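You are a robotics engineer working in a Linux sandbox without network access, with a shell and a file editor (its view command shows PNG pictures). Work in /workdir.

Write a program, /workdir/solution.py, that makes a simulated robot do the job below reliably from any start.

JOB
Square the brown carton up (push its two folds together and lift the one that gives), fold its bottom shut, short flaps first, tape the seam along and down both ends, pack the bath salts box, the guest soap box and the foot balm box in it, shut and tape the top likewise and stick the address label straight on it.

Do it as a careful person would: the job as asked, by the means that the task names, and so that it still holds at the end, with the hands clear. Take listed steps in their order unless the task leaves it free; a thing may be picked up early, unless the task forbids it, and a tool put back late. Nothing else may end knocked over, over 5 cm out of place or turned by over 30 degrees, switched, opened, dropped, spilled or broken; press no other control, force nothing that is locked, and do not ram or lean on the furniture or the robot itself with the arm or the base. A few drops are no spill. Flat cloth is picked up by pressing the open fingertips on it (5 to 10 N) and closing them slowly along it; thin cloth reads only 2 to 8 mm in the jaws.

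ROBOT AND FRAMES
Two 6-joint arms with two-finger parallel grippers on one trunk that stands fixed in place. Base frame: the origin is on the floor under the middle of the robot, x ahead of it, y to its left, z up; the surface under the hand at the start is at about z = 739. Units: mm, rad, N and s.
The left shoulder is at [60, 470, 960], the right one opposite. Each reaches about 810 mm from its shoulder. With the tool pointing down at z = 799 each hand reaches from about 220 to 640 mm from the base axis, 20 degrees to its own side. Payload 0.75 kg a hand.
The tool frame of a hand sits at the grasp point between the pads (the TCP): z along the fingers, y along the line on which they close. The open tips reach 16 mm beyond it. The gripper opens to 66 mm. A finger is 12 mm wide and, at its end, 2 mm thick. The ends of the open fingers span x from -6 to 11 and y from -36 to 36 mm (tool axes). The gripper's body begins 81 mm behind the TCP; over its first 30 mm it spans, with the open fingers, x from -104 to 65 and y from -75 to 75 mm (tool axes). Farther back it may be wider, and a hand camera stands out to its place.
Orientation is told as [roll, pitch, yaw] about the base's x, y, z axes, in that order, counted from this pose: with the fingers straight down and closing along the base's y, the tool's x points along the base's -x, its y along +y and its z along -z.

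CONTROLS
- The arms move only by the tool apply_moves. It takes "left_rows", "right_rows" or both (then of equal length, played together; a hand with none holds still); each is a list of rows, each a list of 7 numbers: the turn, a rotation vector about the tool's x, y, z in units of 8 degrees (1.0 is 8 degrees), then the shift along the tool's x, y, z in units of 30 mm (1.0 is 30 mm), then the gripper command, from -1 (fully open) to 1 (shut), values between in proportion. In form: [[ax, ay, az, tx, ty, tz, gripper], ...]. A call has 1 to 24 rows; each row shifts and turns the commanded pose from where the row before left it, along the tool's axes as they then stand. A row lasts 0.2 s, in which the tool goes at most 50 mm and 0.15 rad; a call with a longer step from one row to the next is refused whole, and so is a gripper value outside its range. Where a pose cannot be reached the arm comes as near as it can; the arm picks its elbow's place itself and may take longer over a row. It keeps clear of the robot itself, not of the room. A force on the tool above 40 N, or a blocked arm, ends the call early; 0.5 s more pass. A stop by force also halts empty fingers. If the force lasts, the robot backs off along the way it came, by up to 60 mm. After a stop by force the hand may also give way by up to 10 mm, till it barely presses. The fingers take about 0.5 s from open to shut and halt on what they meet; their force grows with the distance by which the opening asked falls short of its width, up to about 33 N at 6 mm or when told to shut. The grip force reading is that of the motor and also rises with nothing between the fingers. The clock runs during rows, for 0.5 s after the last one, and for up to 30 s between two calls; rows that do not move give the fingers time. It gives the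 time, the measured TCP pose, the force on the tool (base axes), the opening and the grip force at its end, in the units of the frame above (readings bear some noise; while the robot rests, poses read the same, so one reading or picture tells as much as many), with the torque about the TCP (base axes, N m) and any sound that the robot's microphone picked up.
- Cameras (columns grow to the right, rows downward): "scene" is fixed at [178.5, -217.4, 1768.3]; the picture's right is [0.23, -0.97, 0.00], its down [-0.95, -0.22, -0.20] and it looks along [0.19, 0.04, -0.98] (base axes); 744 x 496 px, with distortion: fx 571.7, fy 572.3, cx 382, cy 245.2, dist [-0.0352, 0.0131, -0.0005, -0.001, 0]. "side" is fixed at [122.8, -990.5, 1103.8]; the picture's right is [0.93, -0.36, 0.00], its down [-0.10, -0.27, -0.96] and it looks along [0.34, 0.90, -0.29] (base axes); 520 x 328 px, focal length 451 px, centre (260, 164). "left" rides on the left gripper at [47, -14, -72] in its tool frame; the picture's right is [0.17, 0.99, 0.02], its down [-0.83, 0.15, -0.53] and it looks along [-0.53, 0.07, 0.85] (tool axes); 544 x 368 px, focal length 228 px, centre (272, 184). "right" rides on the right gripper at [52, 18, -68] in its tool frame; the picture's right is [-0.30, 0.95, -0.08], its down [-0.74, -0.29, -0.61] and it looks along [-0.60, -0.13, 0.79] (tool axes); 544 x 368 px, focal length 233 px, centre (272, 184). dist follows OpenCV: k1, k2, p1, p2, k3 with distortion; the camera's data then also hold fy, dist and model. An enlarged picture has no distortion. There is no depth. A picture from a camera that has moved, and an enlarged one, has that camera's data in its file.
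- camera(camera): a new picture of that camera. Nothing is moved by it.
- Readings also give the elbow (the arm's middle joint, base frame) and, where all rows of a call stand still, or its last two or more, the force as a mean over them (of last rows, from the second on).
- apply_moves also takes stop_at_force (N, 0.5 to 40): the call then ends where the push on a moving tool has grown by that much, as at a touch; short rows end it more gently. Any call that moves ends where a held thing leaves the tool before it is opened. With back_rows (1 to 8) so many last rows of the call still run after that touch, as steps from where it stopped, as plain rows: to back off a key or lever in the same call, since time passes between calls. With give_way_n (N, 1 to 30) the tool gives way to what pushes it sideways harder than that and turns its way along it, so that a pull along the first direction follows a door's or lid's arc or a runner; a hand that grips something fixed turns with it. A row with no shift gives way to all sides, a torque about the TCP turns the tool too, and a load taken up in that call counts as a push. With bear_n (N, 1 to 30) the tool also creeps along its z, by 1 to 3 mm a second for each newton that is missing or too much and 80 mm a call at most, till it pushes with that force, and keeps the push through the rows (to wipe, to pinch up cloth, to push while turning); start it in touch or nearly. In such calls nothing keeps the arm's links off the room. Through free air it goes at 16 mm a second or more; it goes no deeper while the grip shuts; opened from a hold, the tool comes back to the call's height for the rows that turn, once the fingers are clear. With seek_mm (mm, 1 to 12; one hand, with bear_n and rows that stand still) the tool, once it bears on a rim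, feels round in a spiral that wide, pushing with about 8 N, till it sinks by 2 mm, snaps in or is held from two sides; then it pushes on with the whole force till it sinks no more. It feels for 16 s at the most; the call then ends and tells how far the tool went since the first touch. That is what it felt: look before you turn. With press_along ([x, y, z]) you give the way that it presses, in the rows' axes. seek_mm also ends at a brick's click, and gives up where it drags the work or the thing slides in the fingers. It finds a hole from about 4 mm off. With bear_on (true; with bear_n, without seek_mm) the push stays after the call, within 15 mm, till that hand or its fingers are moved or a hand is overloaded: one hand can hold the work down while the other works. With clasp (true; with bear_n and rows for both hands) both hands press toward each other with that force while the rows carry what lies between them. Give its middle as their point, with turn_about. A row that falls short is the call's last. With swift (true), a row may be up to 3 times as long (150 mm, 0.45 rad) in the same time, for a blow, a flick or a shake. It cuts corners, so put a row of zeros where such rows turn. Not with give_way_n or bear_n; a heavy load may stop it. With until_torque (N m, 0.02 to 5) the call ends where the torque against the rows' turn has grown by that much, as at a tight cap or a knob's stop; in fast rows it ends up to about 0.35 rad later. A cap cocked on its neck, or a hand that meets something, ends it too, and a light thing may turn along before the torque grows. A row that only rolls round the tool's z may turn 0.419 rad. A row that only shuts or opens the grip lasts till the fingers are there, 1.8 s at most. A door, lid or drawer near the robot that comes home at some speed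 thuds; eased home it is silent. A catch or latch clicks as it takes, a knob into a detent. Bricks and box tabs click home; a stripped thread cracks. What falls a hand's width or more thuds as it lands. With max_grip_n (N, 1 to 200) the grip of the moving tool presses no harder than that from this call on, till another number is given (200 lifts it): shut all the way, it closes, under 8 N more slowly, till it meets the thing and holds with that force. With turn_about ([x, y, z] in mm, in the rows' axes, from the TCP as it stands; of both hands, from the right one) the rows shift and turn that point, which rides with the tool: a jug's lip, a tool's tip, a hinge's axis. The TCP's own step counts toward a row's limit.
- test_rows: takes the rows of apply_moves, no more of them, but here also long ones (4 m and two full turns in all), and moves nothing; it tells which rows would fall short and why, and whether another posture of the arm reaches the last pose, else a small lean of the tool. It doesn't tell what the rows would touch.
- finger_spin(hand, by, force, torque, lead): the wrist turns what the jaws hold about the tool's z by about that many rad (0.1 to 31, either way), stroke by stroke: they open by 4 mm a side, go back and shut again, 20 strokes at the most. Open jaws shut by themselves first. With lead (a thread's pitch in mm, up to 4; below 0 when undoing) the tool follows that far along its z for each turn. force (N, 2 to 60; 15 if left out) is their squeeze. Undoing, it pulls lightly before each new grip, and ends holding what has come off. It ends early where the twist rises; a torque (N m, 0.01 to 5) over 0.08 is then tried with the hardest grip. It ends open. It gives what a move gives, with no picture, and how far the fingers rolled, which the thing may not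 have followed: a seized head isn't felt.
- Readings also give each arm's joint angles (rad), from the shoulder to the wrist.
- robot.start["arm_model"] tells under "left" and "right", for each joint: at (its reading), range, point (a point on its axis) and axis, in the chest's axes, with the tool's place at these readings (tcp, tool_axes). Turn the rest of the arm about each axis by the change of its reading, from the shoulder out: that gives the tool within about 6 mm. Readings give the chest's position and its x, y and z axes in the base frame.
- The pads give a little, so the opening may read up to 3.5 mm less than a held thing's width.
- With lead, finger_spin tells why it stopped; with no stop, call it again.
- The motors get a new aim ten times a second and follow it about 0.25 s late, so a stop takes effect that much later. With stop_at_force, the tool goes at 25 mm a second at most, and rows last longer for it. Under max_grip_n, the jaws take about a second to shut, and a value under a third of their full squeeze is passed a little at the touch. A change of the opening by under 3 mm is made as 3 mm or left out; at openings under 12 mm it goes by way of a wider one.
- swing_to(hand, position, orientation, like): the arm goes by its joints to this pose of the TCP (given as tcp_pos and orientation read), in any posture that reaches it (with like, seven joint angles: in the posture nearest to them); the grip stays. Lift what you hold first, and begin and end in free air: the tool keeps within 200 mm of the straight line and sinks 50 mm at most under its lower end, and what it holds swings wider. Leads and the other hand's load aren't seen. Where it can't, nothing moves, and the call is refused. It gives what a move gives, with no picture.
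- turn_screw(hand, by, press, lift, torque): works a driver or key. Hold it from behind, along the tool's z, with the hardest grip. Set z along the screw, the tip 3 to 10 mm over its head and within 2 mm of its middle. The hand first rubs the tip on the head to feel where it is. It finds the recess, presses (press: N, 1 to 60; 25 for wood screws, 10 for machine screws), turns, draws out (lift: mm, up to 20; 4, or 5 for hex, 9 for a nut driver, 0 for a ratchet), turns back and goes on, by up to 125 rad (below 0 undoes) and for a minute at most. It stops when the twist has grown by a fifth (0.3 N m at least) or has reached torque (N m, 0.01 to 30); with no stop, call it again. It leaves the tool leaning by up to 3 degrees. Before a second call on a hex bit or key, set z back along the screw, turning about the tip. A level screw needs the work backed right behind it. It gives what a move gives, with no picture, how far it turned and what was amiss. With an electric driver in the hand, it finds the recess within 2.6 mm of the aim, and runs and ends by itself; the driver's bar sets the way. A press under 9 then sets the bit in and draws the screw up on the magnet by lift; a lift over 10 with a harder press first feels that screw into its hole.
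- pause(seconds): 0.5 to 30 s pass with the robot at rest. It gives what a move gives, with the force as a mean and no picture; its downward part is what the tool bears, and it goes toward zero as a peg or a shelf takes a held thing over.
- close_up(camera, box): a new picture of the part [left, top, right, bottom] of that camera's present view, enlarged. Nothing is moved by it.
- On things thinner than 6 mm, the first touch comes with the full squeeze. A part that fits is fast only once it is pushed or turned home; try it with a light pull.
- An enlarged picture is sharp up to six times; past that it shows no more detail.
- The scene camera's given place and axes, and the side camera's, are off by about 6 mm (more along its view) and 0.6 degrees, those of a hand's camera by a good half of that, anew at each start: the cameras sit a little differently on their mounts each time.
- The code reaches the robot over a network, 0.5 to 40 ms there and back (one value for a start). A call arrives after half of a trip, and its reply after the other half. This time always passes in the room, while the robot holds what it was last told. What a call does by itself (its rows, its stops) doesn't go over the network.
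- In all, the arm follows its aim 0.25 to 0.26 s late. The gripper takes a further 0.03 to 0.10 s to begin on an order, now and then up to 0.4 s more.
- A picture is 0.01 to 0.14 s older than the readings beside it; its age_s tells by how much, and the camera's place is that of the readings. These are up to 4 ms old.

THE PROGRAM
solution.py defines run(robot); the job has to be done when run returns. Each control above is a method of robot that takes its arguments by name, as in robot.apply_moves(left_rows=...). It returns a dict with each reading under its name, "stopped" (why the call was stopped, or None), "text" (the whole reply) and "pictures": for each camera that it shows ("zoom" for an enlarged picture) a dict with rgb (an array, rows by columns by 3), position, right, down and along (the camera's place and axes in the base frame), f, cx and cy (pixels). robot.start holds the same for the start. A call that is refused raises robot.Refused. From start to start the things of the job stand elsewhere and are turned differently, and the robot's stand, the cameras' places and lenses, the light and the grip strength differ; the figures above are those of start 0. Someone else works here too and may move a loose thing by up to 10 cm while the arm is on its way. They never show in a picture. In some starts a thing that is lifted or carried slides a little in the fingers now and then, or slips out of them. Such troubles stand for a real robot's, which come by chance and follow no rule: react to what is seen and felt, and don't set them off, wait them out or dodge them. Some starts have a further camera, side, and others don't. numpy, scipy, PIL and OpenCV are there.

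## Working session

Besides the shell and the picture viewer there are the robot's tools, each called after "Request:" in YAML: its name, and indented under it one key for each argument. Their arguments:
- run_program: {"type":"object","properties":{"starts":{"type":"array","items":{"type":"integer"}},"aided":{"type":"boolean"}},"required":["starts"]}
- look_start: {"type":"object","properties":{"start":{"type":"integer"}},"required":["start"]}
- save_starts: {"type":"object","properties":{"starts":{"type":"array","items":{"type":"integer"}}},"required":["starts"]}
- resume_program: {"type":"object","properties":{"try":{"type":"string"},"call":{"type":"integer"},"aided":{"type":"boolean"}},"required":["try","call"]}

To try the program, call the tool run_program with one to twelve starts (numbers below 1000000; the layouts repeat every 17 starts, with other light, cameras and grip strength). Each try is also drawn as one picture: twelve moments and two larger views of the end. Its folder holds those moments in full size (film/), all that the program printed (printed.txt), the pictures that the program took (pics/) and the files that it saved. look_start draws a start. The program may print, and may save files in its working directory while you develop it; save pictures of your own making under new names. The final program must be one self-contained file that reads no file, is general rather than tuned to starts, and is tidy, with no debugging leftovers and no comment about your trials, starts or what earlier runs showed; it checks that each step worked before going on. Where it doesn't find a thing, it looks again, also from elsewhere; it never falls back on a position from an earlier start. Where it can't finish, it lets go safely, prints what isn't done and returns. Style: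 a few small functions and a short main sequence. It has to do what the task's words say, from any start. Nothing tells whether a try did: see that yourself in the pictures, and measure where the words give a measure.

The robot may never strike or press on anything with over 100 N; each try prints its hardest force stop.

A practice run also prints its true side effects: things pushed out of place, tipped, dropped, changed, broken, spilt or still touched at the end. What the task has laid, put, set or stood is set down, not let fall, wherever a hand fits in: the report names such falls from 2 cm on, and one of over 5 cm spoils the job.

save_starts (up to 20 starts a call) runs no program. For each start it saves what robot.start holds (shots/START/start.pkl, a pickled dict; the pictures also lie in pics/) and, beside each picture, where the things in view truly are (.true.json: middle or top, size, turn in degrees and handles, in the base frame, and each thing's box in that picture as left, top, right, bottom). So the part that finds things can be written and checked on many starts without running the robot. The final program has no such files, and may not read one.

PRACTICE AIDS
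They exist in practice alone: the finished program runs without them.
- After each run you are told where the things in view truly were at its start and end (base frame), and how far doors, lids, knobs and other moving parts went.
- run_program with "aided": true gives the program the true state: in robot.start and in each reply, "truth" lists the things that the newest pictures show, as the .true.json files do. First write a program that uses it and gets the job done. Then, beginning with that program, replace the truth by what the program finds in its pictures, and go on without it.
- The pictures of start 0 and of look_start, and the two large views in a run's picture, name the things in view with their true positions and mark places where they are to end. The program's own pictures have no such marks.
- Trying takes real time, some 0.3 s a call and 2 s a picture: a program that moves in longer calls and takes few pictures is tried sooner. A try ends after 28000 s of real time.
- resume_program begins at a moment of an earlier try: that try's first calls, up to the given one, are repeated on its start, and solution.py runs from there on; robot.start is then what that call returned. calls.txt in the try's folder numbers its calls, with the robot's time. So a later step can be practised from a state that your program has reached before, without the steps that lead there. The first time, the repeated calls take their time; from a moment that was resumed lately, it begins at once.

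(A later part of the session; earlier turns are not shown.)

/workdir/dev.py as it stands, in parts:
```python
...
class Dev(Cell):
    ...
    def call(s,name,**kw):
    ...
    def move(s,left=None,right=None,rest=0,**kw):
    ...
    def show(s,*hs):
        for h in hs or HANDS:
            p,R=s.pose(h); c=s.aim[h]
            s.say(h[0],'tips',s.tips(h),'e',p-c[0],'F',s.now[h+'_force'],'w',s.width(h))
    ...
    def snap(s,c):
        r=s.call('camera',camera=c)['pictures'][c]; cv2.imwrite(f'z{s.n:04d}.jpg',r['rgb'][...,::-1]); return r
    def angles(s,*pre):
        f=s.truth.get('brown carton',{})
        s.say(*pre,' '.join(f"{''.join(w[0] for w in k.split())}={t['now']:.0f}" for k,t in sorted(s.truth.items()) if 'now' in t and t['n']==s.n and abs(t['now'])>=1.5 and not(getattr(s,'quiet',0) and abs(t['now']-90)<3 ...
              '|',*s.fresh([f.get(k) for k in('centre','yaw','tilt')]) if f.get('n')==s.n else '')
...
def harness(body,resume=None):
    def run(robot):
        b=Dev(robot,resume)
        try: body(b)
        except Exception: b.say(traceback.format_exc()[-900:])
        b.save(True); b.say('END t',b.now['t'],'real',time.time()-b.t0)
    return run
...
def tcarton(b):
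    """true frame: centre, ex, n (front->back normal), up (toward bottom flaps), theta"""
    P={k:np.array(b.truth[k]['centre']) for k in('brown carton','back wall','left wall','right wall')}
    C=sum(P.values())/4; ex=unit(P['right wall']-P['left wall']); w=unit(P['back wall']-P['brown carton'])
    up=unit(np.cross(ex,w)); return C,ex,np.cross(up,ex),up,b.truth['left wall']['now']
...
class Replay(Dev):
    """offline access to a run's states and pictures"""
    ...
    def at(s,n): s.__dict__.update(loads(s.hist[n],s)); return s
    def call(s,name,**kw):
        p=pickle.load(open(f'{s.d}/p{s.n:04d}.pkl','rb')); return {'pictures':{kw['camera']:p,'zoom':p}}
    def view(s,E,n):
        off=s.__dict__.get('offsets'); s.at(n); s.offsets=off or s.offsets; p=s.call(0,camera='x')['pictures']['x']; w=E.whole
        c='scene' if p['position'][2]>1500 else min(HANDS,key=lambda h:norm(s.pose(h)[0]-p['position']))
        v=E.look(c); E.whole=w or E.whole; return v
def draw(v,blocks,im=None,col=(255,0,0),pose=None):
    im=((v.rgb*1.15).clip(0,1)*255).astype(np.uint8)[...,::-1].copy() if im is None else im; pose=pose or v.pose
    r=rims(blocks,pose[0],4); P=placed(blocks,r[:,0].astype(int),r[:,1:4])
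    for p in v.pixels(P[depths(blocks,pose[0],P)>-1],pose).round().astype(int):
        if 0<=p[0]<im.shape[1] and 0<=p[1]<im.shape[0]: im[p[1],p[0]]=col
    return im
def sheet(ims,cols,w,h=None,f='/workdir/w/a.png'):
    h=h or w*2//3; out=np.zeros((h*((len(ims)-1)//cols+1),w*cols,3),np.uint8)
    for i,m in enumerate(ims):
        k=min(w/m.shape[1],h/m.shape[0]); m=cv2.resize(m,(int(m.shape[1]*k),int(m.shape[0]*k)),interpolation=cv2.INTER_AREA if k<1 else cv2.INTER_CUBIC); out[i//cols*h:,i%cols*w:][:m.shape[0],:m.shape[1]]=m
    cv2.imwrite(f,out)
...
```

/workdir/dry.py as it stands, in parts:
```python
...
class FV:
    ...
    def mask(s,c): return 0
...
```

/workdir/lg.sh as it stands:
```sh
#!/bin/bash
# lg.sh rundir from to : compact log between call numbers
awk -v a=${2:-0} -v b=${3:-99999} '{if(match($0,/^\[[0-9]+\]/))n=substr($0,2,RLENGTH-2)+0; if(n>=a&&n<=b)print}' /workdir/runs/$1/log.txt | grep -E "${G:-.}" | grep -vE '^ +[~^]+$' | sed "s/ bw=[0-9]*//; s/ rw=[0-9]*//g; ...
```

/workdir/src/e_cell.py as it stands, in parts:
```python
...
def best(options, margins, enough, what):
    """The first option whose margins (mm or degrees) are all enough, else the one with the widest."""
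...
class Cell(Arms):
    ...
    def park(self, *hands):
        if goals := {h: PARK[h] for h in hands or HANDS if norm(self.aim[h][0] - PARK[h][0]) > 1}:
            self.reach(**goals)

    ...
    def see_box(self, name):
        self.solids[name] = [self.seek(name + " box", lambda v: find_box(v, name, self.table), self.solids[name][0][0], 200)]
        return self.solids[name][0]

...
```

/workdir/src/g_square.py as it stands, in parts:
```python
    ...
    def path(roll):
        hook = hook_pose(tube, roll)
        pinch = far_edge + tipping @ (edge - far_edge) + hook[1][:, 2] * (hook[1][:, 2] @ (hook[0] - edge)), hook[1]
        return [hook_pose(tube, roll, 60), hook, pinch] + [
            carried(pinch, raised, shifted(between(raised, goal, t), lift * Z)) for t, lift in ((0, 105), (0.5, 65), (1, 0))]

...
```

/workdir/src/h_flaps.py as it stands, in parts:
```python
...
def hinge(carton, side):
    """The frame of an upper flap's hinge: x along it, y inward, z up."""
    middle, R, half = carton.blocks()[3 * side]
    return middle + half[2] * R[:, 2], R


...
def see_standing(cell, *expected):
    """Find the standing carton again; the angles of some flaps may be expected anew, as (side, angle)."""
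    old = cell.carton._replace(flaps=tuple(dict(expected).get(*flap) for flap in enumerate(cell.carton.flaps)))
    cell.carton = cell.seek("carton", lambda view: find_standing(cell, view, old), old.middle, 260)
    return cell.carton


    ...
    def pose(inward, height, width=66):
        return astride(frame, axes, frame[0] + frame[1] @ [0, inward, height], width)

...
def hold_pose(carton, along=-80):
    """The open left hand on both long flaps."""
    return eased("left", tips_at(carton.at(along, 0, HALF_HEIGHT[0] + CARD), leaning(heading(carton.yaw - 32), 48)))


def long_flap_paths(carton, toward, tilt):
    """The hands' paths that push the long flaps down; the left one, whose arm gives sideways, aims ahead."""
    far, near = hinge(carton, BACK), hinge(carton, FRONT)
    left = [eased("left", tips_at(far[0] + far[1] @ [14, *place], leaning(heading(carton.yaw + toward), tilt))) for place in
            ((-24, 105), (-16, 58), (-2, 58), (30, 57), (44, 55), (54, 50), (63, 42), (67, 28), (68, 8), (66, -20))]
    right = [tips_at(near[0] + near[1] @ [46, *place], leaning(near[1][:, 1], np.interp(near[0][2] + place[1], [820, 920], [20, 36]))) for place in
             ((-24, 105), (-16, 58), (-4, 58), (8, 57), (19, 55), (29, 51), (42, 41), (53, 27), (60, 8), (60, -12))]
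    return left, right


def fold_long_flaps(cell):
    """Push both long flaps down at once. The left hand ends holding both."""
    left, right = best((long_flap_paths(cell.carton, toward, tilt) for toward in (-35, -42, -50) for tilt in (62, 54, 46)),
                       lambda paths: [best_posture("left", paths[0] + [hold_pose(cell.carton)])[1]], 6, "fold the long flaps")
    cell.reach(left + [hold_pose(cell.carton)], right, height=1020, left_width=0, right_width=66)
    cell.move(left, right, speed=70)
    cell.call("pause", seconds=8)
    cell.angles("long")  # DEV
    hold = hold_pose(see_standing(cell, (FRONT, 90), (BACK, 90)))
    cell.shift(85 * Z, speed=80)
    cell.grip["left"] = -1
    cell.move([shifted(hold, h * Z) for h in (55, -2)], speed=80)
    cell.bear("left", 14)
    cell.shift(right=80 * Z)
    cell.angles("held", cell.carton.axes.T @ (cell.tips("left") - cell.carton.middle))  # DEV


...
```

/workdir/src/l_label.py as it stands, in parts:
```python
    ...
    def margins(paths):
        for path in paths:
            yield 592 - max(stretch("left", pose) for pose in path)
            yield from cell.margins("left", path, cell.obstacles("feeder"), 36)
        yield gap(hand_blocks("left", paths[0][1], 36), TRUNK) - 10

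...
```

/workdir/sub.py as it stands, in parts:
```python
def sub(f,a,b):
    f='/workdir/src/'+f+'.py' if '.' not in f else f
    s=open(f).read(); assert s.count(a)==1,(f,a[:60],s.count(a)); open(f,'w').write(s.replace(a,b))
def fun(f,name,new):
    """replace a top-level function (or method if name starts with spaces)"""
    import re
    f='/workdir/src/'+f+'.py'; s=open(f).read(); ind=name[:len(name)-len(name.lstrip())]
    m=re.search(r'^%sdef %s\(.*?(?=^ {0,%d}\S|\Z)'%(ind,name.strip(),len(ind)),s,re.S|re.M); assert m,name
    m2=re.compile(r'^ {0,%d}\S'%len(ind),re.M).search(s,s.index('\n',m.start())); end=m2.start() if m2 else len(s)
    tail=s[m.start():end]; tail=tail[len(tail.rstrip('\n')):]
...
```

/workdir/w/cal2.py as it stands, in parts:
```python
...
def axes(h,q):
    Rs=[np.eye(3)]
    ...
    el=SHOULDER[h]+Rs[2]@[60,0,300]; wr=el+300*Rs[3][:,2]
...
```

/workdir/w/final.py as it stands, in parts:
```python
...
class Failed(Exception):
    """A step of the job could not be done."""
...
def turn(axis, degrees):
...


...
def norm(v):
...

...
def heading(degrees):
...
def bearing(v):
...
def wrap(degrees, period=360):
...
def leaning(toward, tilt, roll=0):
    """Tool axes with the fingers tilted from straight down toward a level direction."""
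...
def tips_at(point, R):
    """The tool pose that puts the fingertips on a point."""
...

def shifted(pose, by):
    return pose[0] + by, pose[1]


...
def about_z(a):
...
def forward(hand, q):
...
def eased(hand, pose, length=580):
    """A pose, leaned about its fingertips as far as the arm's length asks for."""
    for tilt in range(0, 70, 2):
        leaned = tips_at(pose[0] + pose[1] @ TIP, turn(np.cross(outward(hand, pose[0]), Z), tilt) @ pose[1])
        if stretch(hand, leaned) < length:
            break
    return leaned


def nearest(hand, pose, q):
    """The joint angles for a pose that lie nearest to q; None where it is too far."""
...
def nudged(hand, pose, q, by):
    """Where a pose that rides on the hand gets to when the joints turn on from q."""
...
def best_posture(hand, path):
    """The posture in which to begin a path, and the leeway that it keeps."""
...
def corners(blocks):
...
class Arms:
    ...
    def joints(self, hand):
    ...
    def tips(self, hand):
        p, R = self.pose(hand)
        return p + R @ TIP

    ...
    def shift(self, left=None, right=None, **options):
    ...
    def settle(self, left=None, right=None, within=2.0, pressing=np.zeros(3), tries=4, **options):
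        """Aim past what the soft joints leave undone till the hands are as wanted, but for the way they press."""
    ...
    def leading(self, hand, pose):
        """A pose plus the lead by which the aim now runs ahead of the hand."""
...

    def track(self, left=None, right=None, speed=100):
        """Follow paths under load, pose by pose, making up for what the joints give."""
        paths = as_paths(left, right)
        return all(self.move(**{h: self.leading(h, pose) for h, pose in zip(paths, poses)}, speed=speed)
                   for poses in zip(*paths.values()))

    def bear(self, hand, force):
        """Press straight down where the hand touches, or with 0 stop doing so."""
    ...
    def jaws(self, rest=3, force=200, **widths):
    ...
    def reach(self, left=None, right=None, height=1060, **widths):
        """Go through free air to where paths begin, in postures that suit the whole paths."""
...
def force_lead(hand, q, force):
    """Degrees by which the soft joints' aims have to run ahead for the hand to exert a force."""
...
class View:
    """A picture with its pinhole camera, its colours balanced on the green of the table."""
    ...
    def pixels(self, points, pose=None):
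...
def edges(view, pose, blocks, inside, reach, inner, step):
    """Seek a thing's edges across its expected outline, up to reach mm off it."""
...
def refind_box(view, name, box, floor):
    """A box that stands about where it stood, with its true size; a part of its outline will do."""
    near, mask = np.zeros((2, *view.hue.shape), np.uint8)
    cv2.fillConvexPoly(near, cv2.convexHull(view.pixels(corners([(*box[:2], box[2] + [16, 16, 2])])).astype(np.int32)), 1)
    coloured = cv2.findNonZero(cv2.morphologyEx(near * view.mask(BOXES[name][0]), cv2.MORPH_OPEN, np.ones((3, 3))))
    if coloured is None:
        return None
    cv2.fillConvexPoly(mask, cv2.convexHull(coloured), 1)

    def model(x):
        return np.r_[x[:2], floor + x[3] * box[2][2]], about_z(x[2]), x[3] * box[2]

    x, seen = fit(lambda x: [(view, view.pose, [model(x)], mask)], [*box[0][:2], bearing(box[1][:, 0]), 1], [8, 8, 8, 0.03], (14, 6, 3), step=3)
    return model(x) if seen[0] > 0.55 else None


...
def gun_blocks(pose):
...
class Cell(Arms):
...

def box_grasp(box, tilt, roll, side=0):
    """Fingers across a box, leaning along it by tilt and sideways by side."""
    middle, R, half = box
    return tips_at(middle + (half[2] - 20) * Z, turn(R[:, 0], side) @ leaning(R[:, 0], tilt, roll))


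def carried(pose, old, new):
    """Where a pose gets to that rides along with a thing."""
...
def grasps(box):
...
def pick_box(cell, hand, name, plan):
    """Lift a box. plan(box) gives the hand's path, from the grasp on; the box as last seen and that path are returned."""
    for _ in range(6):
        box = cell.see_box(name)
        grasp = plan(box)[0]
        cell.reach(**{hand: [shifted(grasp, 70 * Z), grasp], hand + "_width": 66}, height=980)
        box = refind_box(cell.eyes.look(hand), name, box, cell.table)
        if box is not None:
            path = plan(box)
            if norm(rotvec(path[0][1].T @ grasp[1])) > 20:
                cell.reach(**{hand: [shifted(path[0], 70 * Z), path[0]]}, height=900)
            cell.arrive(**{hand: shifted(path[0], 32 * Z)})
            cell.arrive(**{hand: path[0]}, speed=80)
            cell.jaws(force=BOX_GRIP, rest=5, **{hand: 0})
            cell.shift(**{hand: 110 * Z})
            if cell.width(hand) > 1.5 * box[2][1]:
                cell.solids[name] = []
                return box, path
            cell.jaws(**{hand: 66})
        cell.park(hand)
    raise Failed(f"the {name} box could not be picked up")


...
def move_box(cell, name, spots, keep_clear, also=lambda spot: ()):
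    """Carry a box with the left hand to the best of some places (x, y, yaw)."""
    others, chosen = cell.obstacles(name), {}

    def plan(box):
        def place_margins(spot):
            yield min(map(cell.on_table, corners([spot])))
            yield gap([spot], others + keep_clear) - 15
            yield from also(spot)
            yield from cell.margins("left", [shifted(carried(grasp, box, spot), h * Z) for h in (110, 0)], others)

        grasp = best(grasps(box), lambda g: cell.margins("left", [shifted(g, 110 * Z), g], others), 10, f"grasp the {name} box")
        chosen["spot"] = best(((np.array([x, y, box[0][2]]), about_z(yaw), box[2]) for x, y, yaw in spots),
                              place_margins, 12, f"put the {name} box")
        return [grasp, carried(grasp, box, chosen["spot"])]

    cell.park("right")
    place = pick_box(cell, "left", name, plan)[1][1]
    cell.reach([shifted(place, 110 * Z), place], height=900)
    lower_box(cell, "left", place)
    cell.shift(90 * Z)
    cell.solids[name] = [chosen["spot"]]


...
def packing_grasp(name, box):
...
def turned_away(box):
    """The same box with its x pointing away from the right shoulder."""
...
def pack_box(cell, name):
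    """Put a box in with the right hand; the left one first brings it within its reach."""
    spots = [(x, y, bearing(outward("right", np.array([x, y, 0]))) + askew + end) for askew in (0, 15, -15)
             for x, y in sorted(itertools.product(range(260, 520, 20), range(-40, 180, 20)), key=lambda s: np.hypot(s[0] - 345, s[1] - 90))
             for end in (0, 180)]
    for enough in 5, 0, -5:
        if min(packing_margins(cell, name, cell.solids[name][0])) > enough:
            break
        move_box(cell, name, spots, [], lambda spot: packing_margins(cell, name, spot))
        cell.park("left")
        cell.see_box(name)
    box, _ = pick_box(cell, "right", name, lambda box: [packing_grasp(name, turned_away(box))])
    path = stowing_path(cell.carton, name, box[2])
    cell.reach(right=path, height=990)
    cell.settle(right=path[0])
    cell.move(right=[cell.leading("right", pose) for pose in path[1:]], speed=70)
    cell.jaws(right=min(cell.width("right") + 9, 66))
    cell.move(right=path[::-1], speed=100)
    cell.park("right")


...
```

View /workdir/w/a.png

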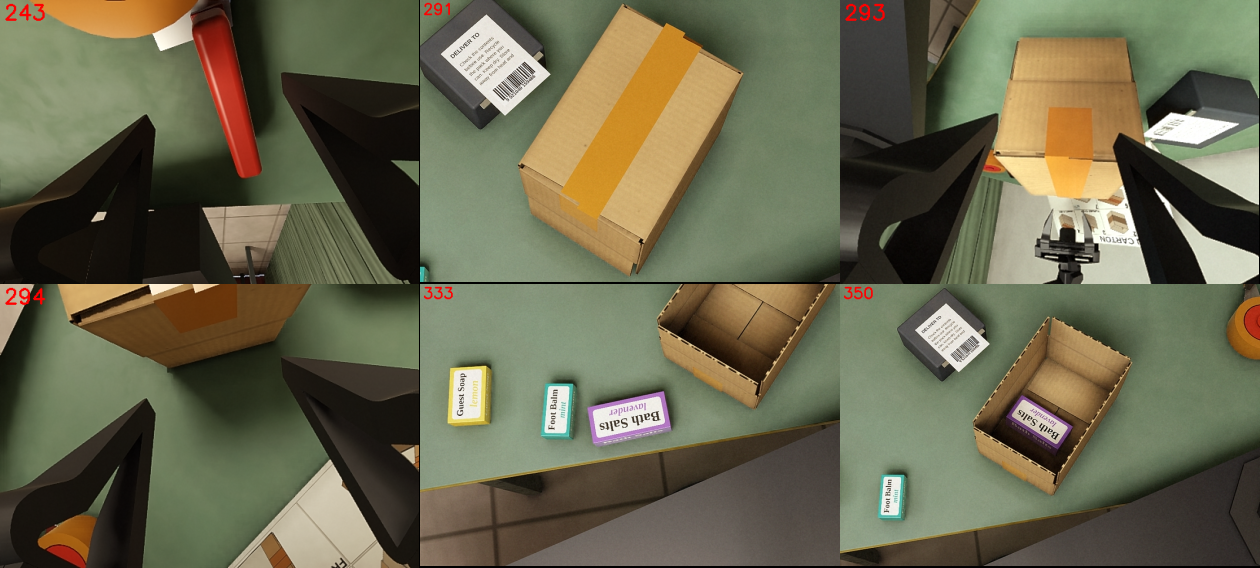

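```bash
cd /workdir && python3 - <<'EOF'
from sub import *
sub('h_flaps','''    cell.move(left, right, speed=70)
''','''    cell.trace = lambda i: [(np.array(T[1:4]) @ (cell.tips("left") - T[0]), np.array(T[1:4]) @ (cell.tips("right") - T[0]), T[0], bearing(T[1])) for T in [tcarton(cell)]][0]  # DEV
    cell.move(left, right, speed=70)
''')
EOF
cat > solution.py <<'EOF'
import sys; sys.path.insert(0,'/workdir')
from dev import *
def body(b):
    b.quiet=0; b.tracing=1
    b.snap('scene'); b.angles()
    def stop(*a): raise Failed('x')
    import dev; dev.see_standing=stop
    fold_long_flaps(b)
run=harness(body,('097_start23',136))
EOF
```

```text
(no output)
```

Request:
resume_program:
  try: "097_start23"
  call: 136
  aided: true

```text
start 23: the program ran to its end; ended at 309 s after 13 calls; force stops 0; side effects: gift carton back is still touched; gift carton right bottom is still touched; gift carton front bottom is still touched; picture: runs/098_start23/film.png
truly, at the start (base frame, mm): brown carton middle [452.0, -114.0, 748.0], turned -101.0 degrees; bath salts box middle [458.0, 103.0, 766.0], turned 2.0 degrees; brown carton inside top [408.0, -105.0, 825.0], turned -101.0 degrees; guest soap box middle [444.0, 351.0, 761.0], turned 78.0 degrees; foot balm box middle [525.0, 187.0, 764.0], turned 13.0 degrees; address label middle [653.0, 134.0, 822.0], turned -60.0 degrees; brown carton left bottom flap middle [376.0, -63.0, 755.0], turned to 0.0 degrees (shut 90.0, open 0.0); brown carton front bottom flap middle [365.0, -96.0, 748.0], turned to 0.0 degrees (shut 90.0, open 0.0); brown carton left wall middle [459.0, -79.0, 755.0], turned to 2.0 degrees (shut 90.0, open 0.0); brown carton back bottom flap middle [335.0,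 -243.0, 757.0], turned to 0.0 degrees (shut 90.0, open 0.0); brown carton back wall middle [422.0, -261.0, 757.0], turned to 178.0 degrees (shut 90.0, open 0.0); brown carton left top flap middle [542.0, -96.0, 755.0], turned to 0.0 degrees (shut 90.0, open 0.0); brown carton front top flap middle [539.0, -132.0, 748.0], turned to 0.0 degrees (shut 90.0, open 0.0); brown carton back top flap middle [509.0, -278.0, 757.0], turned to 0.0 degrees (shut 90.0, open 0.0)
truly, at the end (base frame, mm): brown carton middle [366.0, -319.0, 873.0], turned -17.0 degrees; bath salts box middle [458.0, 103.0, 766.0], turned 2.0 degrees; brown carton inside top [388.0, -246.0, 917.0], turned -17.0 degrees; guest soap box middle [444.0, 351.0, 761.0], turned 78.0 degrees; foot balm box middle [525.0, 187.0, 764.0], turned 13.0 degrees; address label middle [653.0, 134.0, 822.0], turned -60.0 degrees; brown carton back wall middle [416.0, -174.0, 873.0], turned to 92.5 degrees (shut 90.0, open 0.0); brown carton right bottom flap middle [462.0, -266.0, 918.0], turned to 92.8 degrees (shut 90.0, open 0.0); brown carton back bottom flap middle [414.0, -182.0, 961.0], turned to 12.5 degrees (shut 90.0, open 0.0); brown carton front bottom flap middle [377.0, -283.0, 923.0], turned to 90.4 degrees (shut 90.0, open 0.0); brown carton right wall middle [498.0, -279.0, 873.0], turned to 87.5 degrees (shut 90.0, open 0.0); brown carton left bottom flap middle [320.0, -227.0, 919.0], turned to 90.4 degrees (shut 90.0, open 0.0); brown carton back top flap middle [416.0, -175.0, 784.0], turned to 1.3 degrees (shut 90.0, open 0.0); brown carton left wall middle [284.0, -215.0, 873.0], turned to 87.5 degrees (shut 90.0, open 0.0); brown carton front top flap middle [366.0, -319.0, 784.0], turned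 to 0.1 degrees (shut 90.0, open 0.0); brown carton left top flap middle [284.0, -215.0, 788.0], turned to -0.2 degrees (shut 90.0, open 0.0)
truly, parts that move: brown carton left bottom flap turns from 90 (shut) to 0 (open) degrees: 0 at the start, 0 to 147.6 on the way, 90.4 at the end; brown carton front bottom flap turns from 90 (shut) to 0 (open) degrees: 0 at the start, -0.1 to 90.4 on the way, 90.4 at the end; brown carton left wall turns from 90 (shut) to 0 (open) degrees: 2 at the start, 2 to 135 on the way, 87.5 at the end; brown carton back bottom flap turns from 90 (shut) to 0 (open) degrees: 0 at the start, -4 to 27.4 on the way, 12.5 at the end; brown carton back wall turns from 90 (shut) to 0 (open) degrees: 178 at the start, 45 to 178 on the way, 92.5 at the end; brown carton left top flap turns from 90 (shut) to 0 (open) degrees: 0 at the start, -0.2 to 0 on the way, -0.2 at the end; brown carton front top flap turns from 90 (shut) to 0 (open) degrees: 0 at the start, -0.5 to 2.1 on the way, 0.1 at the end; brown carton back top flap turns from 90 (shut) to 0 (open) degrees: 0 at the start, -1.4 to 2.1 on the way, 1.3 at the end
```

```bash
cd /workdir && G="^\[" W=150 ./lg.sh 098_start23 | sed 's/ | .*//'
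```

```text
[137] lbf=88 lw=87 rbf=89
[139] [-13 109 154] [42 -92 154] [416 -191 873] -48 lbf=88 lw=87 rbf=89
[140] [-13 100 108] [42 -86 110] [416 -191 873] -48 lbf=88 lw=87 rbf=89
[141] [-14 86 104] [41 -74 107] [416 -191 873] -48 lbf=88 lw=87 rbf=89
[142] [-12 80 107] [37 -65 106] [421 -193 873] -48 bbf=8 fbf=7 lbf=88 lw=87 rbf=89
[143] [-13 76 107] [37 -57 103] [425 -192 873] -49 bbf=12 fbf=13 lbf=88 lw=87 rbf=89
[144] [-13 73 105] [37 -50 99] [428 -191 873] -50 bbf=17 btf=2 fbf=19 lbf=88 lw=87 rbf=89
[145] [-11 69 103] [36 -35 92] [427 -192 873] -49 bbf=21 fbf=38 lbf=88 lw=87 rbf=89
[146] [-9 68 93] [35 -23 78] [427 -192 873] -49 bbf=27 fbf=58 ftf=2 lbf=89 lw=87 rbf=89
[147] [9 82 62] [37 16 61] [397 -223 873] -29 bbf=15 fbf=87 ftf=2 lbf=90 lw=87 rbf=89
[148] [13 86 31] [44 34 51] [389 -245 873] -15 bbf=13 fbf=90 lbf=90 lw=88 rbf=93
[149] long bbf=12 fbf=90 lbf=90 lw=88 rbf=93
[149] Traceback (most recent call last):
[149] END t 308 real 28
```

```bash
cd /workdir && python3 - <<'EOF'
import sys; sys.path[:0]=['/workdir']
from dev import *
r=Replay('098_start23')
for n in range(139,150):
    r.at(n); A=r.carton.axes
    print(n,*[(A.T@(r.tips(h)-r.carton.middle)).round() for h in HANDS],'e',*[(A.T@(r.pose(h)[0]-r.aim[h][0])).round() for h in HANDS],'F',*[(A.T@r.now[h+'_force']).round(1) for h in HANDS])
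r.at(141)
for h in HANDS:
    q=r.joints(h); print(h,q); print(np.array([A.T@(forward(h,q+force_lead(h,q,A[:,i]))[0]-forward(h,q)[0]) for i in range(3)]))
EOF
grep -h "blocked" runs/*/log.txt | cut -c1-220 | sort | uniq -c | sort -rn | head -5
```

```text
139 [-10. 101. 151.] [  43. -102.  151.] e [ 1.  0. -4.] [ 0. -1. -4.] F [-10.1   0.2   0.4] [1.5 4.5 1.7]
140 [-10.  93. 105.] [ 44. -95. 107.] e [ 1. -0. -3.] [ 1. -2. -1.] F [ 1.  -0.2  1.6] [0.5 0.9 2.3]
141 [-10.  78. 102.] [ 43. -83. 105.] e [ 0. -1. -7.] [ 0. -2. -4.] F [11.8  1.4 -1.7] [-1.1 -5.3 -0.4]
142 [ -5.  74. 105.] [ 44. -72. 103.] e [ 6. 27. -2.] [ 1. -3. -4.] F [-9.6  3.9  0.3] [-1.4 -7.8 -0.2]
143 [ -2.  74. 104.] [ 44. -61. 101.] e [ 8. 41. -1.] [ 2. -3. -5.] F [-11.2   5.2   0.2] [ -0.4 -10.3   0.3]
144 [  1.  74. 103.] [ 46. -52.  97.] e [11. 50.  2.] [ 3. -4. -5.] F [-0.6  7.   4.8] [  0.2 -11.8   1.9]
145 [  2.  69. 101.] [ 46. -38.  89.] e [12. 55.  8.] [ 3. -3. -2.] F [-3.1  7.2  5.5] [ -1.  -11.4   2.6]
146 [ 4. 67. 91.] [ 45. -27.  76.] e [14. 57. 12.] [ 3. -3. -1.] F [0.4 7.  8.4] [ -0.5 -11.1   4. ]
147 [-3. 37. 60.] [ 44. -17.  59.] e [ 7. 27.  1.] [ 2. -1.  0.] F [-0.6  3.4  1.6] [ 1.4 -1.6  5.6]
148 [-10.  16.  28.] [ 44. -12.  49.] e [ 1.  5. -2.] [ 1.  4. 10.] F [ 0.6 -0.1  2. ] [-0.4 -1.5 13.3]
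149 [-11.  15.  25.] [ 44. -12.  49.] e [-0.  4. -5.] [ 1.  4. 10.] F [-5.6  1.2  2.7] [-0.4 -1.7 12.8]
left [-46.5  47.9  48.7 -52.2  40.2  63.4]
[[ 0.8  2.   0.5]
 [ 1.9 12.1  0.1]
 [ 0.5  0.1  3.1]]
right [ 25.6 -14.1 125.2  17.   35.7 -28.1]
[[ 3.6 -0.3  0.3]
 [-0.3  1.   0.8]
 [ 0.3  0.8  1.5]]
      1 [8] STOP ['stopped in row 3 (right hand): the arm was blocked (hand on something outside); the commanded pose is now the measured one']
      1 [40] STOP ['stopped in row 19 (right hand): the arm was blocked (hand on something outside); the commanded pose is now the measured one']
      1 [39] STOP ['stopped in row 6 (right hand): the arm was blocked (hand on something outside); the commanded pose is now the measured one']
      1 [358] STOP ['stopped in row 1 (right hand): the arm was blocked; the commanded pose is now the measured one']
      1 [193] STOP ['stopped in row 4 (right hand): the arm was blocked; the commanded pose is now the measured one']
```

```bash
cd /workdir
python3 - <<'EOF'
from sub import *
fun('h_flaps','long_flap_paths','''
def long_flap_poses(carton, lean, angle, off=0):
    """Both hands against the long flaps at an angle; the left one leans as given."""
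    (far, F), (near, N) = hinge(carton, BACK), hinge(carton, FRONT)
    place = turn(X, -angle) @ [0, -CARD - off, np.interp(angle, [30, 90], [61, 54])]
    return (eased("left", tips_at(far + F @ (place + 8 * X), leaning(heading(carton.yaw + lean[0]), lean[1]))),
            tips_at(near + N @ (place + 46 * X), leaning(N[:, 1], np.interp(near[2] + place[2], [820, 920], [20, 36]))))


def push_long_flaps(cell):
    """Push both long flaps down at once. The left arm gives sideways, so it aims ahead by the force that it meets."""
    carton, strength = cell.carton, 1

    def paths(lean):
        begin = long_flap_poses(carton, lean, 0, 16)
        left, right = zip(*(long_flap_poses(carton, lean, a) for a in (0, 30, 60, 90)))
        return [eased("left", shifted(begin[0], 45 * Z)), begin[0], *left, hold_pose(carton)], [shifted(begin[1], 45 * Z), begin[1], *right]

    def push(*angles):
        left, right = zip(*(long_flap_poses(carton, lean, a, -12 * (a / 90) ** 4) for a in angles))
        forces = [strength * np.interp(a - carton.flaps[BACK], [-5, 12, 27, 90], [0, 3.1, 4.8, 7]) * (1 - 0.4 * (a / 90) ** 4)
                  * carton.axes @ [0, -cos(a), -sin(a)] for a in angles]
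        cell.move([cell.pushing("left", *step) for step in zip(left, forces)], list(right), speed=90, rest=1)
        T = tcarton(cell) if cell.truth else None  # DEV
        cell.angles("long", angles[-1], strength * 100, carton.axes.T @ (cell.pose("left")[0] - left[-1][0]), *([np.array(T[1:4]) @ (cell.tips(h) - T[0]) for h in HANDS] if T else []))  # DEV
        return carton.axes[:, 1] @ (cell.pose("left")[0] - left[-1][0])

    lean = best(itertools.product((-35, -42, -50), (62, 54, 46)), lambda lean: [best_posture("left", paths(lean)[0])[1]], 6, "fold the long flaps")
    cell.reach(*paths(lean), height=1020, left_width=0, right_width=66)
    cell.move(*(path[1] for path in paths(lean)))
    for angles in (0, 12, 24), (32,), (42,):
        strength = np.clip(strength + push(*angles) / 70, 0.5, 1.25)
    push(55)  # DEV
    push(68)  # DEV
    push(80, 90)
''')
fun('h_flaps','fold_long_flaps','''
def fold_long_flaps(cell):
    """Fold the long flaps. The left hand ends holding both."""
    push_long_flaps(cell)
    cell.call("pause", seconds=8)
    hold = hold_pose(see_standing(cell, (FRONT, 90), (BACK, 90)))
    cell.shift(85 * Z, speed=80)
    cell.grip["left"] = -1
    cell.move([shifted(hold, h * Z) for h in (55, -2)], speed=80)
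    cell.bear("left", 14)
    cell.shift(right=80 * Z)
    cell.angles("held", cell.carton.axes.T @ (cell.tips("left") - cell.carton.middle))  # DEV
''')
sub('b_arms','''    def track(self''','''    def pushing(self, hand, pose, force):
        """A pose plus the lead that a force asks for."""
        q = nearest(hand, pose, self.joints(hand))
        return nudged(hand, pose, q, force_lead(hand, q, force))

    def track(self''')
EOF
cat > solution.py <<'EOF'
import sys; sys.path.insert(0,'/workdir')
from dev import *
def body(b):
    b.quiet=0; b.tracing=1
    fold_long_flaps(b)
    b.bear('left',0); b.shift(80*Z); b.park()
    b.call('pause',seconds=5); b.snap('scene'); b.angles('free')
    see_standing(b,(FRONT,52),(BACK,52))
    p=tips_at([380,0,b.table],DOWN)
    b.reach([shifted(p,30*Z),p],left_width=0)
    for d in (40,60,70,80,90,100):
        ok=b.move(shifted(p,-25*Z+d*heading(35)) if d>40 else shifted(p,-40*Z),speed=50,rest=3); b.show('left')
        if not ok: break
run=harness(body,('097_start23',136))
EOF
export OMP_NUM_THREADS=1; python3 dry.py
```

```text
t=45 calls=26  
```

Request:
resume_program:
  try: "097_start23"
  call: 136
  aided: true

```text
start 23: the program ran to its end; ended at 336 s after 25 calls; force stops 1, the hardest at 40 N; side effects: gift carton left is still touched; picture: runs/099_start23/film.png
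truly, at the start (base frame, mm): brown carton middle [452.0, -114.0, 748.0], turned -101.0 degrees; bath salts box middle [458.0, 103.0, 766.0], turned 2.0 degrees; brown carton inside top [408.0, -105.0, 825.0], turned -101.0 degrees; guest soap box middle [444.0, 351.0, 761.0], turned 78.0 degrees; foot balm box middle [525.0, 187.0, 764.0], turned 13.0 degrees; address label middle [653.0, 134.0, 822.0], turned -60.0 degrees; brown carton left bottom flap middle [376.0, -63.0, 755.0], turned to 0.0 degrees (shut 90.0, open 0.0); brown carton front bottom flap middle [365.0, -96.0, 748.0], turned to 0.0 degrees (shut 90.0, open 0.0); brown carton left wall middle [459.0, -79.0, 755.0], turned to 2.0 degrees (shut 90.0, open 0.0); brown carton back bottom flap middle [335.0, -243.0, 757.0], turned to 0.0 degrees (shut 90.0, open 0.0); brown carton back wall middle [422.0, -261.0, 757.0], turned to 178.0 degrees (shut 90.0, open 0.0); brown carton left top flap middle [542.0, -96.0, 755.0], turned to 0.0 degrees (shut 90.0, open 0.0); brown carton front top flap middle [539.0, -132.0, 748.0], turned to 0.0 degrees (shut 90.0, open 0.0); brown carton back top flap middle [509.0, -278.0, 757.0], turned to 0.0 degrees (shut 90.0, open 0.0)
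truly, at the end (base frame, mm): brown carton middle [376.0, -267.0, 873.0], turned -47.0 degrees; bath salts box middle [458.0, 103.0, 766.0], turned 2.0 degrees; brown carton inside top [432.0, -214.0, 917.0], turned -47.0 degrees; guest soap box middle [444.0, 351.0, 761.0], turned 78.0 degrees; foot balm box middle [525.0, 187.0, 764.0], turned 13.0 degrees; address label middle [653.0, 134.0, 822.0], turned -60.0 degrees; brown carton left wall middle [357.0, -135.0, 873.0], turned to 87.4 degrees (shut 90.0, open 0.0); brown carton left bottom flap middle [382.0, -164.0, 920.0], turned to 88.8 degrees (shut 90.0, open 0.0); brown carton back wall middle [492.0, -166.0, 873.0], turned to 92.6 degrees (shut 90.0, open 0.0); brown carton back bottom flap middle [470.0, -187.0, 946.0], turned to 53.1 degrees (shut 90.0, open 0.0); brown carton front bottom flap middle [398.0, -246.0, 947.0], turned to 52.3 degrees (shut 90.0, open 0.0); brown carton front top flap middle [376.0, -267.0, 784.0], turned to 0.2 degrees (shut 90.0, open 0.0); brown carton right bottom flap middle [486.0, -269.0, 920.0], turned to 88.8 degrees (shut 90.0, open 0.0); brown carton right wall middle [511.0, -297.0, 873.0], turned to 87.4 degrees (shut 90.0, open 0.0); label feeder middle [676.0, 147.0, 784.0], turned -60.0 degrees; red tape gun middle [519.0, -486.0, 775.0], turned -6.0 degrees
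truly, parts that move: brown carton left bottom flap turns from 90 (shut) to 0 (open) degrees: 0 at the start, 0 to 90.5 on the way, 88.8 at the end; brown carton front bottom flap turns from 90 (shut) to 0 (open) degrees: 0 at the start, -0.1 to 90.4 on the way, 52.3 at the end; brown carton left wall turns from 90 (shut) to 0 (open) degrees: 2 at the start, 2 to 88.6 on the way, 87.4 at the end; brown carton back bottom flap turns from 90 (shut) to 0 (open) degrees: 0 at the start, 0 to 90.3 on the way, 53.1 at the end; brown carton back wall turns from 90 (shut) to 0 (open) degrees: 178 at the start, 91.4 to 178 on the way, 92.6 at the end; brown carton left top flap turns from 90 (shut) to 0 (open) degrees: 0 at the start, -0.2 to 0 on the way, -0.2 at the end; brown carton front top flap turns from 90 (shut) to 0 (open) degrees: 0 at the start, -6.8 to 2.7 on the way, 0.2 at the end; brown carton back top flap turns from 90 (shut) to 0 (open) degrees: 0 at the start, -6.4 to 11.2 on the way, -4 at the end
```

```bash
cd /workdir && W=150 ./lg.sh 099_start23
```

```text
[139] long 24 100 [-0 2 -5] [-8 67 104] [38 -49 107] bbf=19 fbf=24 lbf=88 lw=87 rbf=89 | [360 -245 873 -46 90]
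[140] long 32 103 [-0 3 -4] [-8 62 102] [38 -41 102] bbf=26 fbf=33 ftf=2 lbf=88 lw=87 rbf=89
[141] long 42 108 [-1 1 -6] [-9 51 93] [38 -32 96] bbf=42 fbf=43 ftf=2 lbf=88 lw=88 rbf=89
[142] long 55 110 [-11 -39 -10] [-20 -2 77] [38 -24 88] bbf=74 btf=3 fbf=53 lbf=89 lw=88 rbf=89 | [361 -243 873 -46 90]
[143] long 68 110 [-10 -31 -9] [-19 -3 64] [39 -20 80] bbf=83 btf=5 fbf=63 ftf=-2 lbf=89 lw=88 rbf=90 | [364 -241 873 -46 90]
[144] long 90 110 [-4 -16 11] [-18 0 57] [40 -19 75] bbf=90 btf=11 fbf=70 ftf=-7 lbf=90 lw=88 rbf=90 | [375 -238 872 -45 90]
[146] seen 1 [434 -178 -44 89 90 90 90 90] [81] [431 -185 872] bbf=90 btf=11 fbf=70 ftf=-7 lbf=90 lw=88 rbf=90
[151] held [-80 -2 54] bbf=90 btf=-2 fbf=90 ftf=2 lbf=90 lw=89 rbf=91 | [367 -241 873 -46 90]
[157] free
[158] seen 1 [427 -180 -44 88 52 87 53 87] [90] [423 -188 873]
[161] STOP ['stopped in row 4 (left hand): the force on the tool passed its limit at 40 N (the readings are from after the stop); the commanded pose i
[161] l tips [392 -28 822] e [0 0 0] F [-0 2 1] w 0
[161] END t 336 real 46
```

```bash
cd /workdir
python3 - <<'EOF'
from sub import *
sub('b_arms','''    def pushing(self, hand, pose, force):
        """A pose plus the lead that a force asks for."""
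        q = nearest(hand, pose, self.joints(hand))
        return nudged(hand, pose, q, force_lead(hand, q, force))

''','')
fun('h_flaps','long_flap_poses','')
fun('h_flaps','push_long_flaps','''
def push_long_flaps(cell):
    """Squeeze the long flaps together and push them down, the near one ahead. The left arm gives sideways, so it aims far ahead."""
    carton, (far, F), (near, N) = cell.carton, hinge(cell.carton, BACK), hinge(cell.carton, FRONT)

    def left(lean, *places):
        return [eased("left", tips_at(far + F @ [8, *place], leaning(heading(carton.yaw + lean[0]), lean[1]))) for place in places]

    def whole(lean):
        return left(lean, (-24, 105), (-18, 61), (60, 55), (60, 0)) + [hold_pose(carton)]

    right = [tips_at(near + N @ [46, *place], leaning(N[:, 1], np.interp(near[2] + place[1], [820, 920], [20, 36]))) for place in
             ((-24, 105), (-18, 60), (-4, 60), (9, 59), (24, 55), (44, 40), (55, 20), (58, -4), (58, -12))]
    lean = best(itertools.product((-35, -42, -50), (62, 54, 46)), lambda lean: [best_posture("left", whole(lean))[1]], 6, "fold the long flaps")
    cell.reach(whole(lean), right, height=1020, left_width=0, right_width=66)
    cell.move(left(lean, (-18, 61), (-2, 61), (44, 59), (74, 52)), right[1:5], speed=90, rest=1)
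    cell.settle(left(lean, (27, 54)), within=5, tries=3, rest=1)
    ahead = max(66, F[:, 1] @ (cell.aim["left"][0] - cell.pose("left")[0]) + 36)
    cell.angles("squeezed", ahead, F.T @ (cell.tips("left") - far))  # DEV
    cell.trace = lambda i: (F.T @ (cell.tips("left") - far), N.T @ (cell.tips("right") - near))  # DEV
    cell.move(left(lean, (ahead, 36), (ahead, 20), (ahead - 16, 2), (62, -20)), right[5:], speed=70)
    cell.angles("long", F.T @ (cell.tips("left") - far), N.T @ (cell.tips("right") - near))  # DEV
''')
# boxes
sub('c3_find','''    coloured = cv2.findNonZero(cv2.morphologyEx(near * view.mask(BOXES[name][0]), cv2.MORPH_OPEN, np.ones((3, 3))))
    if coloured is None:
        return None
    cv2.fillConvexPoly(mask, cv2.convexHull(coloured), 1)
''','''    coloured = cv2.morphologyEx(near * view.mask(BOXES[name][0]), cv2.MORPH_OPEN, np.ones((3, 3)))
    if not coloured.any():
        return None
    glare = near * (view.rgb[..., 0] > 0.95 * view.rgb[..., 1]) * (view.bright > 0.9 * np.median(view.bright[coloured > 0]))
    cv2.fillConvexPoly(mask, cv2.convexHull(cv2.findNonZero(near * ndimage.binary_propagation(coloured, mask=glare))), 1)
''')
fun('f_boxes','box_grasp','''
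def box_grasp(box, tilt, roll, side):
    """Fingers across a box, leaning along it by tilt. If they also lean sideways, they draw it out till they are upright."""
    middle, R, half = box
    tips, axes = middle + (half[2] - 20) * Z, leaning(R[:, 0], tilt, roll)
    return [tips_at(tips, turn(R[:, 0], side) @ axes), tips_at(tips - 60 * sin(side) * R[:, 1], axes)]
''')
sub('f_boxes','''            cell.jaws(force=BOX_GRIP, rest=5, **{hand: 0})
            cell.shift(**{hand: 110 * Z})
''','''            cell.jaws(force=BOX_GRIP, rest=5, **{hand: 0})
            cell.move(**{hand: [shifted(cell.leading(hand, path[1]), h * Z) for h in (0, 0, 0, 110)]})
''')
sub('f_boxes',"plan(box) gives the hand's path, from the grasp on;","plan(box) gives the hand's path, from the grasp and the pose to lift from on;")
sub('f_boxes','''            yield from cell.margins("left", [shifted(carried(grasp, box, spot), h * Z) for h in (110, 0)], others)

        grasp = best(grasps(box), lambda g: cell.margins("left", [shifted(g, 110 * Z), g], others), 10, f"grasp the {name} box")
''','''            yield from cell.margins("left", [shifted(carried(grasp[1], drawn, spot), h * Z) for h in (110, 0)], others)

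        grasp = best(grasps(box), lambda g: cell.margins("left", [shifted(g[0], 110 * Z), g[0]], others), 7, f"grasp the {name} box")
        drawn = shifted(box, tips_of(grasp[1]) - tips_of(grasp[0]))
''')
sub('f_boxes','''[grasp, carried(grasp, box, chosen["spot"])]''','''grasp + [carried(grasp[1], drawn, chosen["spot"])]''')
sub('f_boxes','plan)[1][1]','plan)[1][2]')
sub('k_pack','lambda box: [packing_grasp(name, turned_away(box))])','lambda box: [packing_grasp(name, turned_away(box))] * 2)')
sub('a1_geom','def shifted(pose','''def tips_of(pose):
    return pose[0] + pose[1] @ TIP


def shifted(pose''')
sub('a1_geom','tips_at(pose[0] + pose[1] @ TIP, turn','tips_at(tips_of(pose), turn')
sub('b_arms','''        p, R = self.pose(hand)
        return p + R @ TIP''','''        return tips_of(self.pose(hand))''')
EOF
cat > w/b2.py <<'EOF'
import sys; sys.path[:0]=['/workdir']
from dev import *
import glob
np.set_printoptions(precision=0)
for d in sorted(sum((glob.glob(f'/workdir/runs/{p}_*') for p in sys.argv[1:]),[])):
    r=Replay(d); out=[]; done=set()
    for n in r.pics:
        if n<52 or n not in r.hist: continue
        r.at(n); p=r.call(0,camera='x')['pictures']['x']
        if p['position'][2]>1500: continue
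        h=min(HANDS,key=lambda h:norm(r.pose(h)[0]-p['position']))
        for name in BOXES:
            if r.solids.get(name) and norm((r.solids[name][0][0]-r.tips(h))[:2])<35:
                box=r.solids[name][0]; key=(name,*(box[0]//15))
                if key in done: continue
                done.add(key); v=r.view(r.eyes,n); refind_box.dbg=None; b=refind_box(v,name,box,r.table); D=refind_box.dbg
                out.append(f"{n}{h[0]}{name[-4:]} "+(f"{D[0][:2]-box[0][:2]} {wrap(D[0][2]-bearing(box[1][:,0])):.0f} s{D[0][3]:.2f} {D[1][0]:.2f}" if D else 'none'))
    print(d[-11:],'; '.join(out))
EOF
python3 w/b2.py 086 094 097
```

```text
/086_start1 53lsoap [-2. -5.] -0 s0.99 0.70
086_start13 
/086_start5 
/094_start5 221lalts [-0.  0.] 1 s1.00 1.00; 257lalts [1. 7.] -8 s1.00 0.31; 277ralts [1. 4.] 1 s1.03 1.00; 295lsoap [0. 0.] 0 s1.00 0.00; 301lsoap [-1.  2.] 0 s1.01 1.00; 317rsoap [1. 4.] 1 s1.03 1.00; 332lbalm [-1. -1.] 0 s1.01 1.00; 353rbalm [1. 4.] 1 s1.02 1.00
097_start17 53lsoap [2. 5.] 0 s1.00 0.48
097_start19 55lsoap [-0. -4.] -1 s1.04 1.00; 69lbalm [-3. -0.] -0 s1.03 1.00; 99lbalm [-3.  0.] -0 s1.03 1.00
097_start21 54lbalm [-1.  3.] 1 s1.01 0.54
097_start23 
097_start25 
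097_start28 54lalts [2. 2.] -0 s0.98 1.00; 319lalts [-3. -1.] 0 s0.94 0.98; 336ralts [-4. -1.] -0 s0.98 1.00; 354lsoap [-1.  3.] -0 s0.95 1.00
097_start29 
097_start32 
```

```bash
cd /workdir && cat > w/b1.py <<'EOF'
import sys; sys.path[:0]=['/workdir']
from dev import *
ims=[]
for a in sys.argv[1:]:
    d,name,n=a.split(':'); n=int(n); name=[k for k in BOXES if name in k][0]
    r=Replay(d); r.at(n); E=r.eyes; box=r.solids[name][0]; tb=r.table
    v=r.view(E,n); im=draw(v,[box]); refind_box.dbg=None
    b=refind_box(v,name,box,tb); D=refind_box.dbg
    print(D[:2]); im=draw(v,[D[2]],im,(0,0,255)); cv2.drawContours(im,cv2.findContours(D[3],0,1)[0],-1,(0,255,0),1)
    c=v.pixels(box[0]).astype(int); x=np.clip(c[0]-120,0,304); y=np.clip(c[1]-120,0,128)
    ims.append(im[y:y+240,x:x+240])
sheet(ims,4,330,330)
EOF
python3 w/b1.py 097_start17:soap:53 097_start21:balm:54 086_start1:soap:53 094_start5:salts:257
```

```text
(array([286.3,   0.4, 159.4,   1. ]), array([0.5]))
(array([371.1,  39.4,  79.5,   1. ]), array([0.5]))
(array([321.8,  52. ,  39. ,   1. ]), array([0.7]))
(array([423.4, 329.2, 171.6,   1. ]), array([0.3]))
```

View /workdir/w/a.png

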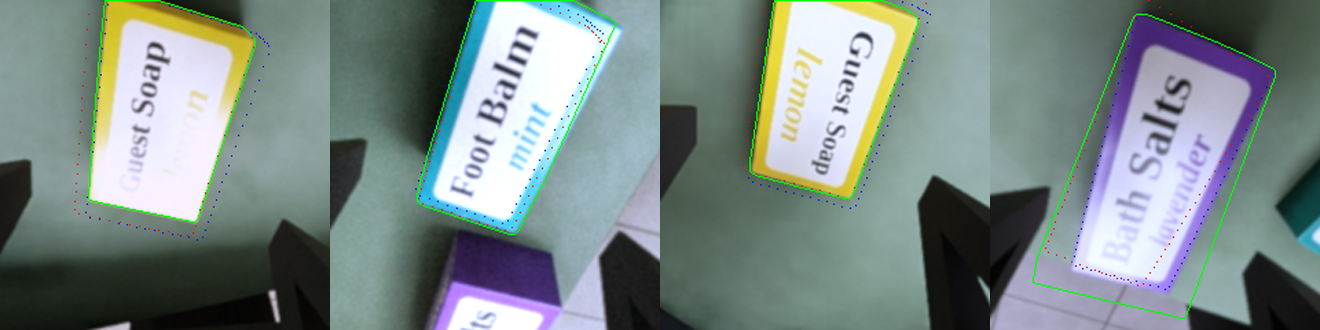

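```bash
cd /workdir && python3 - <<'EOF'
from sub import *
fun('c3_find','refind_box','''
def hull(shape, pixels):
    return cv2.fillConvexPoly(np.zeros(shape, np.uint8), cv2.convexHull(pixels.astype(np.int32)), 1)


def refind_box(view, name, box, floor):
    """A box that stands about where it stood, with its true size; a part of its outline will do."""
    near = hull(view.hue.shape, view.pixels(corners([(*box[:2], box[2] + [16, 16, 2])])))
    coloured = cv2.morphologyEx(near * view.mask(BOXES[name][0]), cv2.MORPH_OPEN, np.ones((3, 3)))
    if not coloured.any():
        return None
    glare = near * (view.rgb[..., 0] > 0.95 * view.rgb[..., 1]) * (view.bright > 0.9 * np.median(view.bright[coloured > 0]))
    masks = [hull(near.shape, cv2.findNonZero(m)) for m in (coloured, near * ndimage.binary_propagation(coloured, mask=glare))]

    def model(x):
        return np.r_[x[:2], floor + x[3] * box[2][2] + x[4]], about_z(x[2]), x[3] * box[2]

    x, seen = max((fit(lambda x: [(view, view.pose, [model(x)], mask)], [*box[0][:2], bearing(box[1][:, 0]), scale, 0],
                       [8, 8, 8, 0.05, 3], (16, 7, 3), step=3) for mask in masks for scale in (0.95, 1.05)), key=lambda r: r[1][0])
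    refind_box.dbg = x, seen, model(x), masks[1]  # DEV
    return model([*x[:4], 0]) if seen[0] > 0.55 else None
''')
sub('f_boxes','''    for _ in range(6):
        box = cell.see_box(name)
''','''    for again in range(6):
        before, box = cell.solids[name][0], cell.see_box(name)
''')
sub('f_boxes','''name, box, cell.table)
        if box is not None:''','''name, box, cell.table) or (again and norm(box[0] - before[0]) < 2 and box)
        if box:''')
EOF
python3 w/b2.py 086 094 097
```

```text
/086_start1 53lsoap [ 1. -1.] -0 s0.94 1.00
086_start13 
/086_start5 
/094_start5 221lalts [1. 0.] 1 s0.98 1.00; 257lalts [1. 0.] 1 s0.98 1.00; 277ralts [-1.  1.] 0 s0.99 1.00; 295lsoap [ 4. 15.] 1 s1.05 0.05; 301lsoap [0. 2.] 0 s0.98 1.00; 317rsoap [-1. -1.] 1 s0.98 1.00; 332lbalm [-1. -3.] 0 s0.98 1.00; 353rbalm [1. 3.] -0 s1.04 1.00
097_start17 53lsoap [3. 2.] 1 s0.93 1.00
097_start19 55lsoap [-1. -3.] -1 s1.04 0.99; 69lbalm [-3. -2.] -0 s0.98 1.00; 99lbalm [-3. -1.] -0 s0.99 1.00
097_start21 54lbalm [-3. -0.] 1 s1.06 0.87
097_start23 
097_start25 
097_start28 54lalts [2. 2.] -0 s0.96 1.00; 319lalts [-3. -2.] 0 s0.95 1.00; 336ralts [-4. -1.] 1 s0.96 1.00; 354lsoap [-1.  2.] 0 s0.96 1.00
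097_start29 
097_start32 
```

```bash
cd /workdir && python3 - <<'EOF'
import sys; sys.path[:0]=['/workdir']
from dev import *
import json
C=pickle.load(open('/workdir/w/cells.pkl','rb'))
o=[]
for s in range(34):
    st=pickle.load(open(f'shots/{s}/start.pkl','rb')); v=View(st['pictures']['scene'],1); H,W=v.hue.shape
    g=C[s%17].gun; P=corners(gun_blocks(g)); d=C[s%17].edges[1][0]
    k=max([a for a in range(-100,500,10) if (lambda u:(u>0).all() and (u<[W,H]).all())(v.pixels(P+a*d))],default=-999)
    o.append(k)
print(o); print([(int(C[k].gun[0][0]),int(C[k].gun[0][1]),int(bearing(C[k].gun[1][:,0]))) for k in range(17)])
EOF
```

```text
[150, 10, 210, 180, 210, 70, 200, 290, -100, 250, 10, 230, 300, 160, 60, -40, 90, 360, 260, 200, 300, 50, 40, 30, 80, -40, 470, 60, 150, 490, 430, -20, 70, 390]
[(458, -566, 3), (477, -505, 19), (371, -536, 29), (576, -534, -19), (439, -536, -44), (498, -561, -47), (516, -483, -5), (568, -510, 34), (737, -369, -11), (404, -446, -48), (428, -641, -37), (354, -632, 3), (571, -415, 78), (508, -493, -38), (518, -662, -14), (393, -602, 31), (465, -524, -37)]
```

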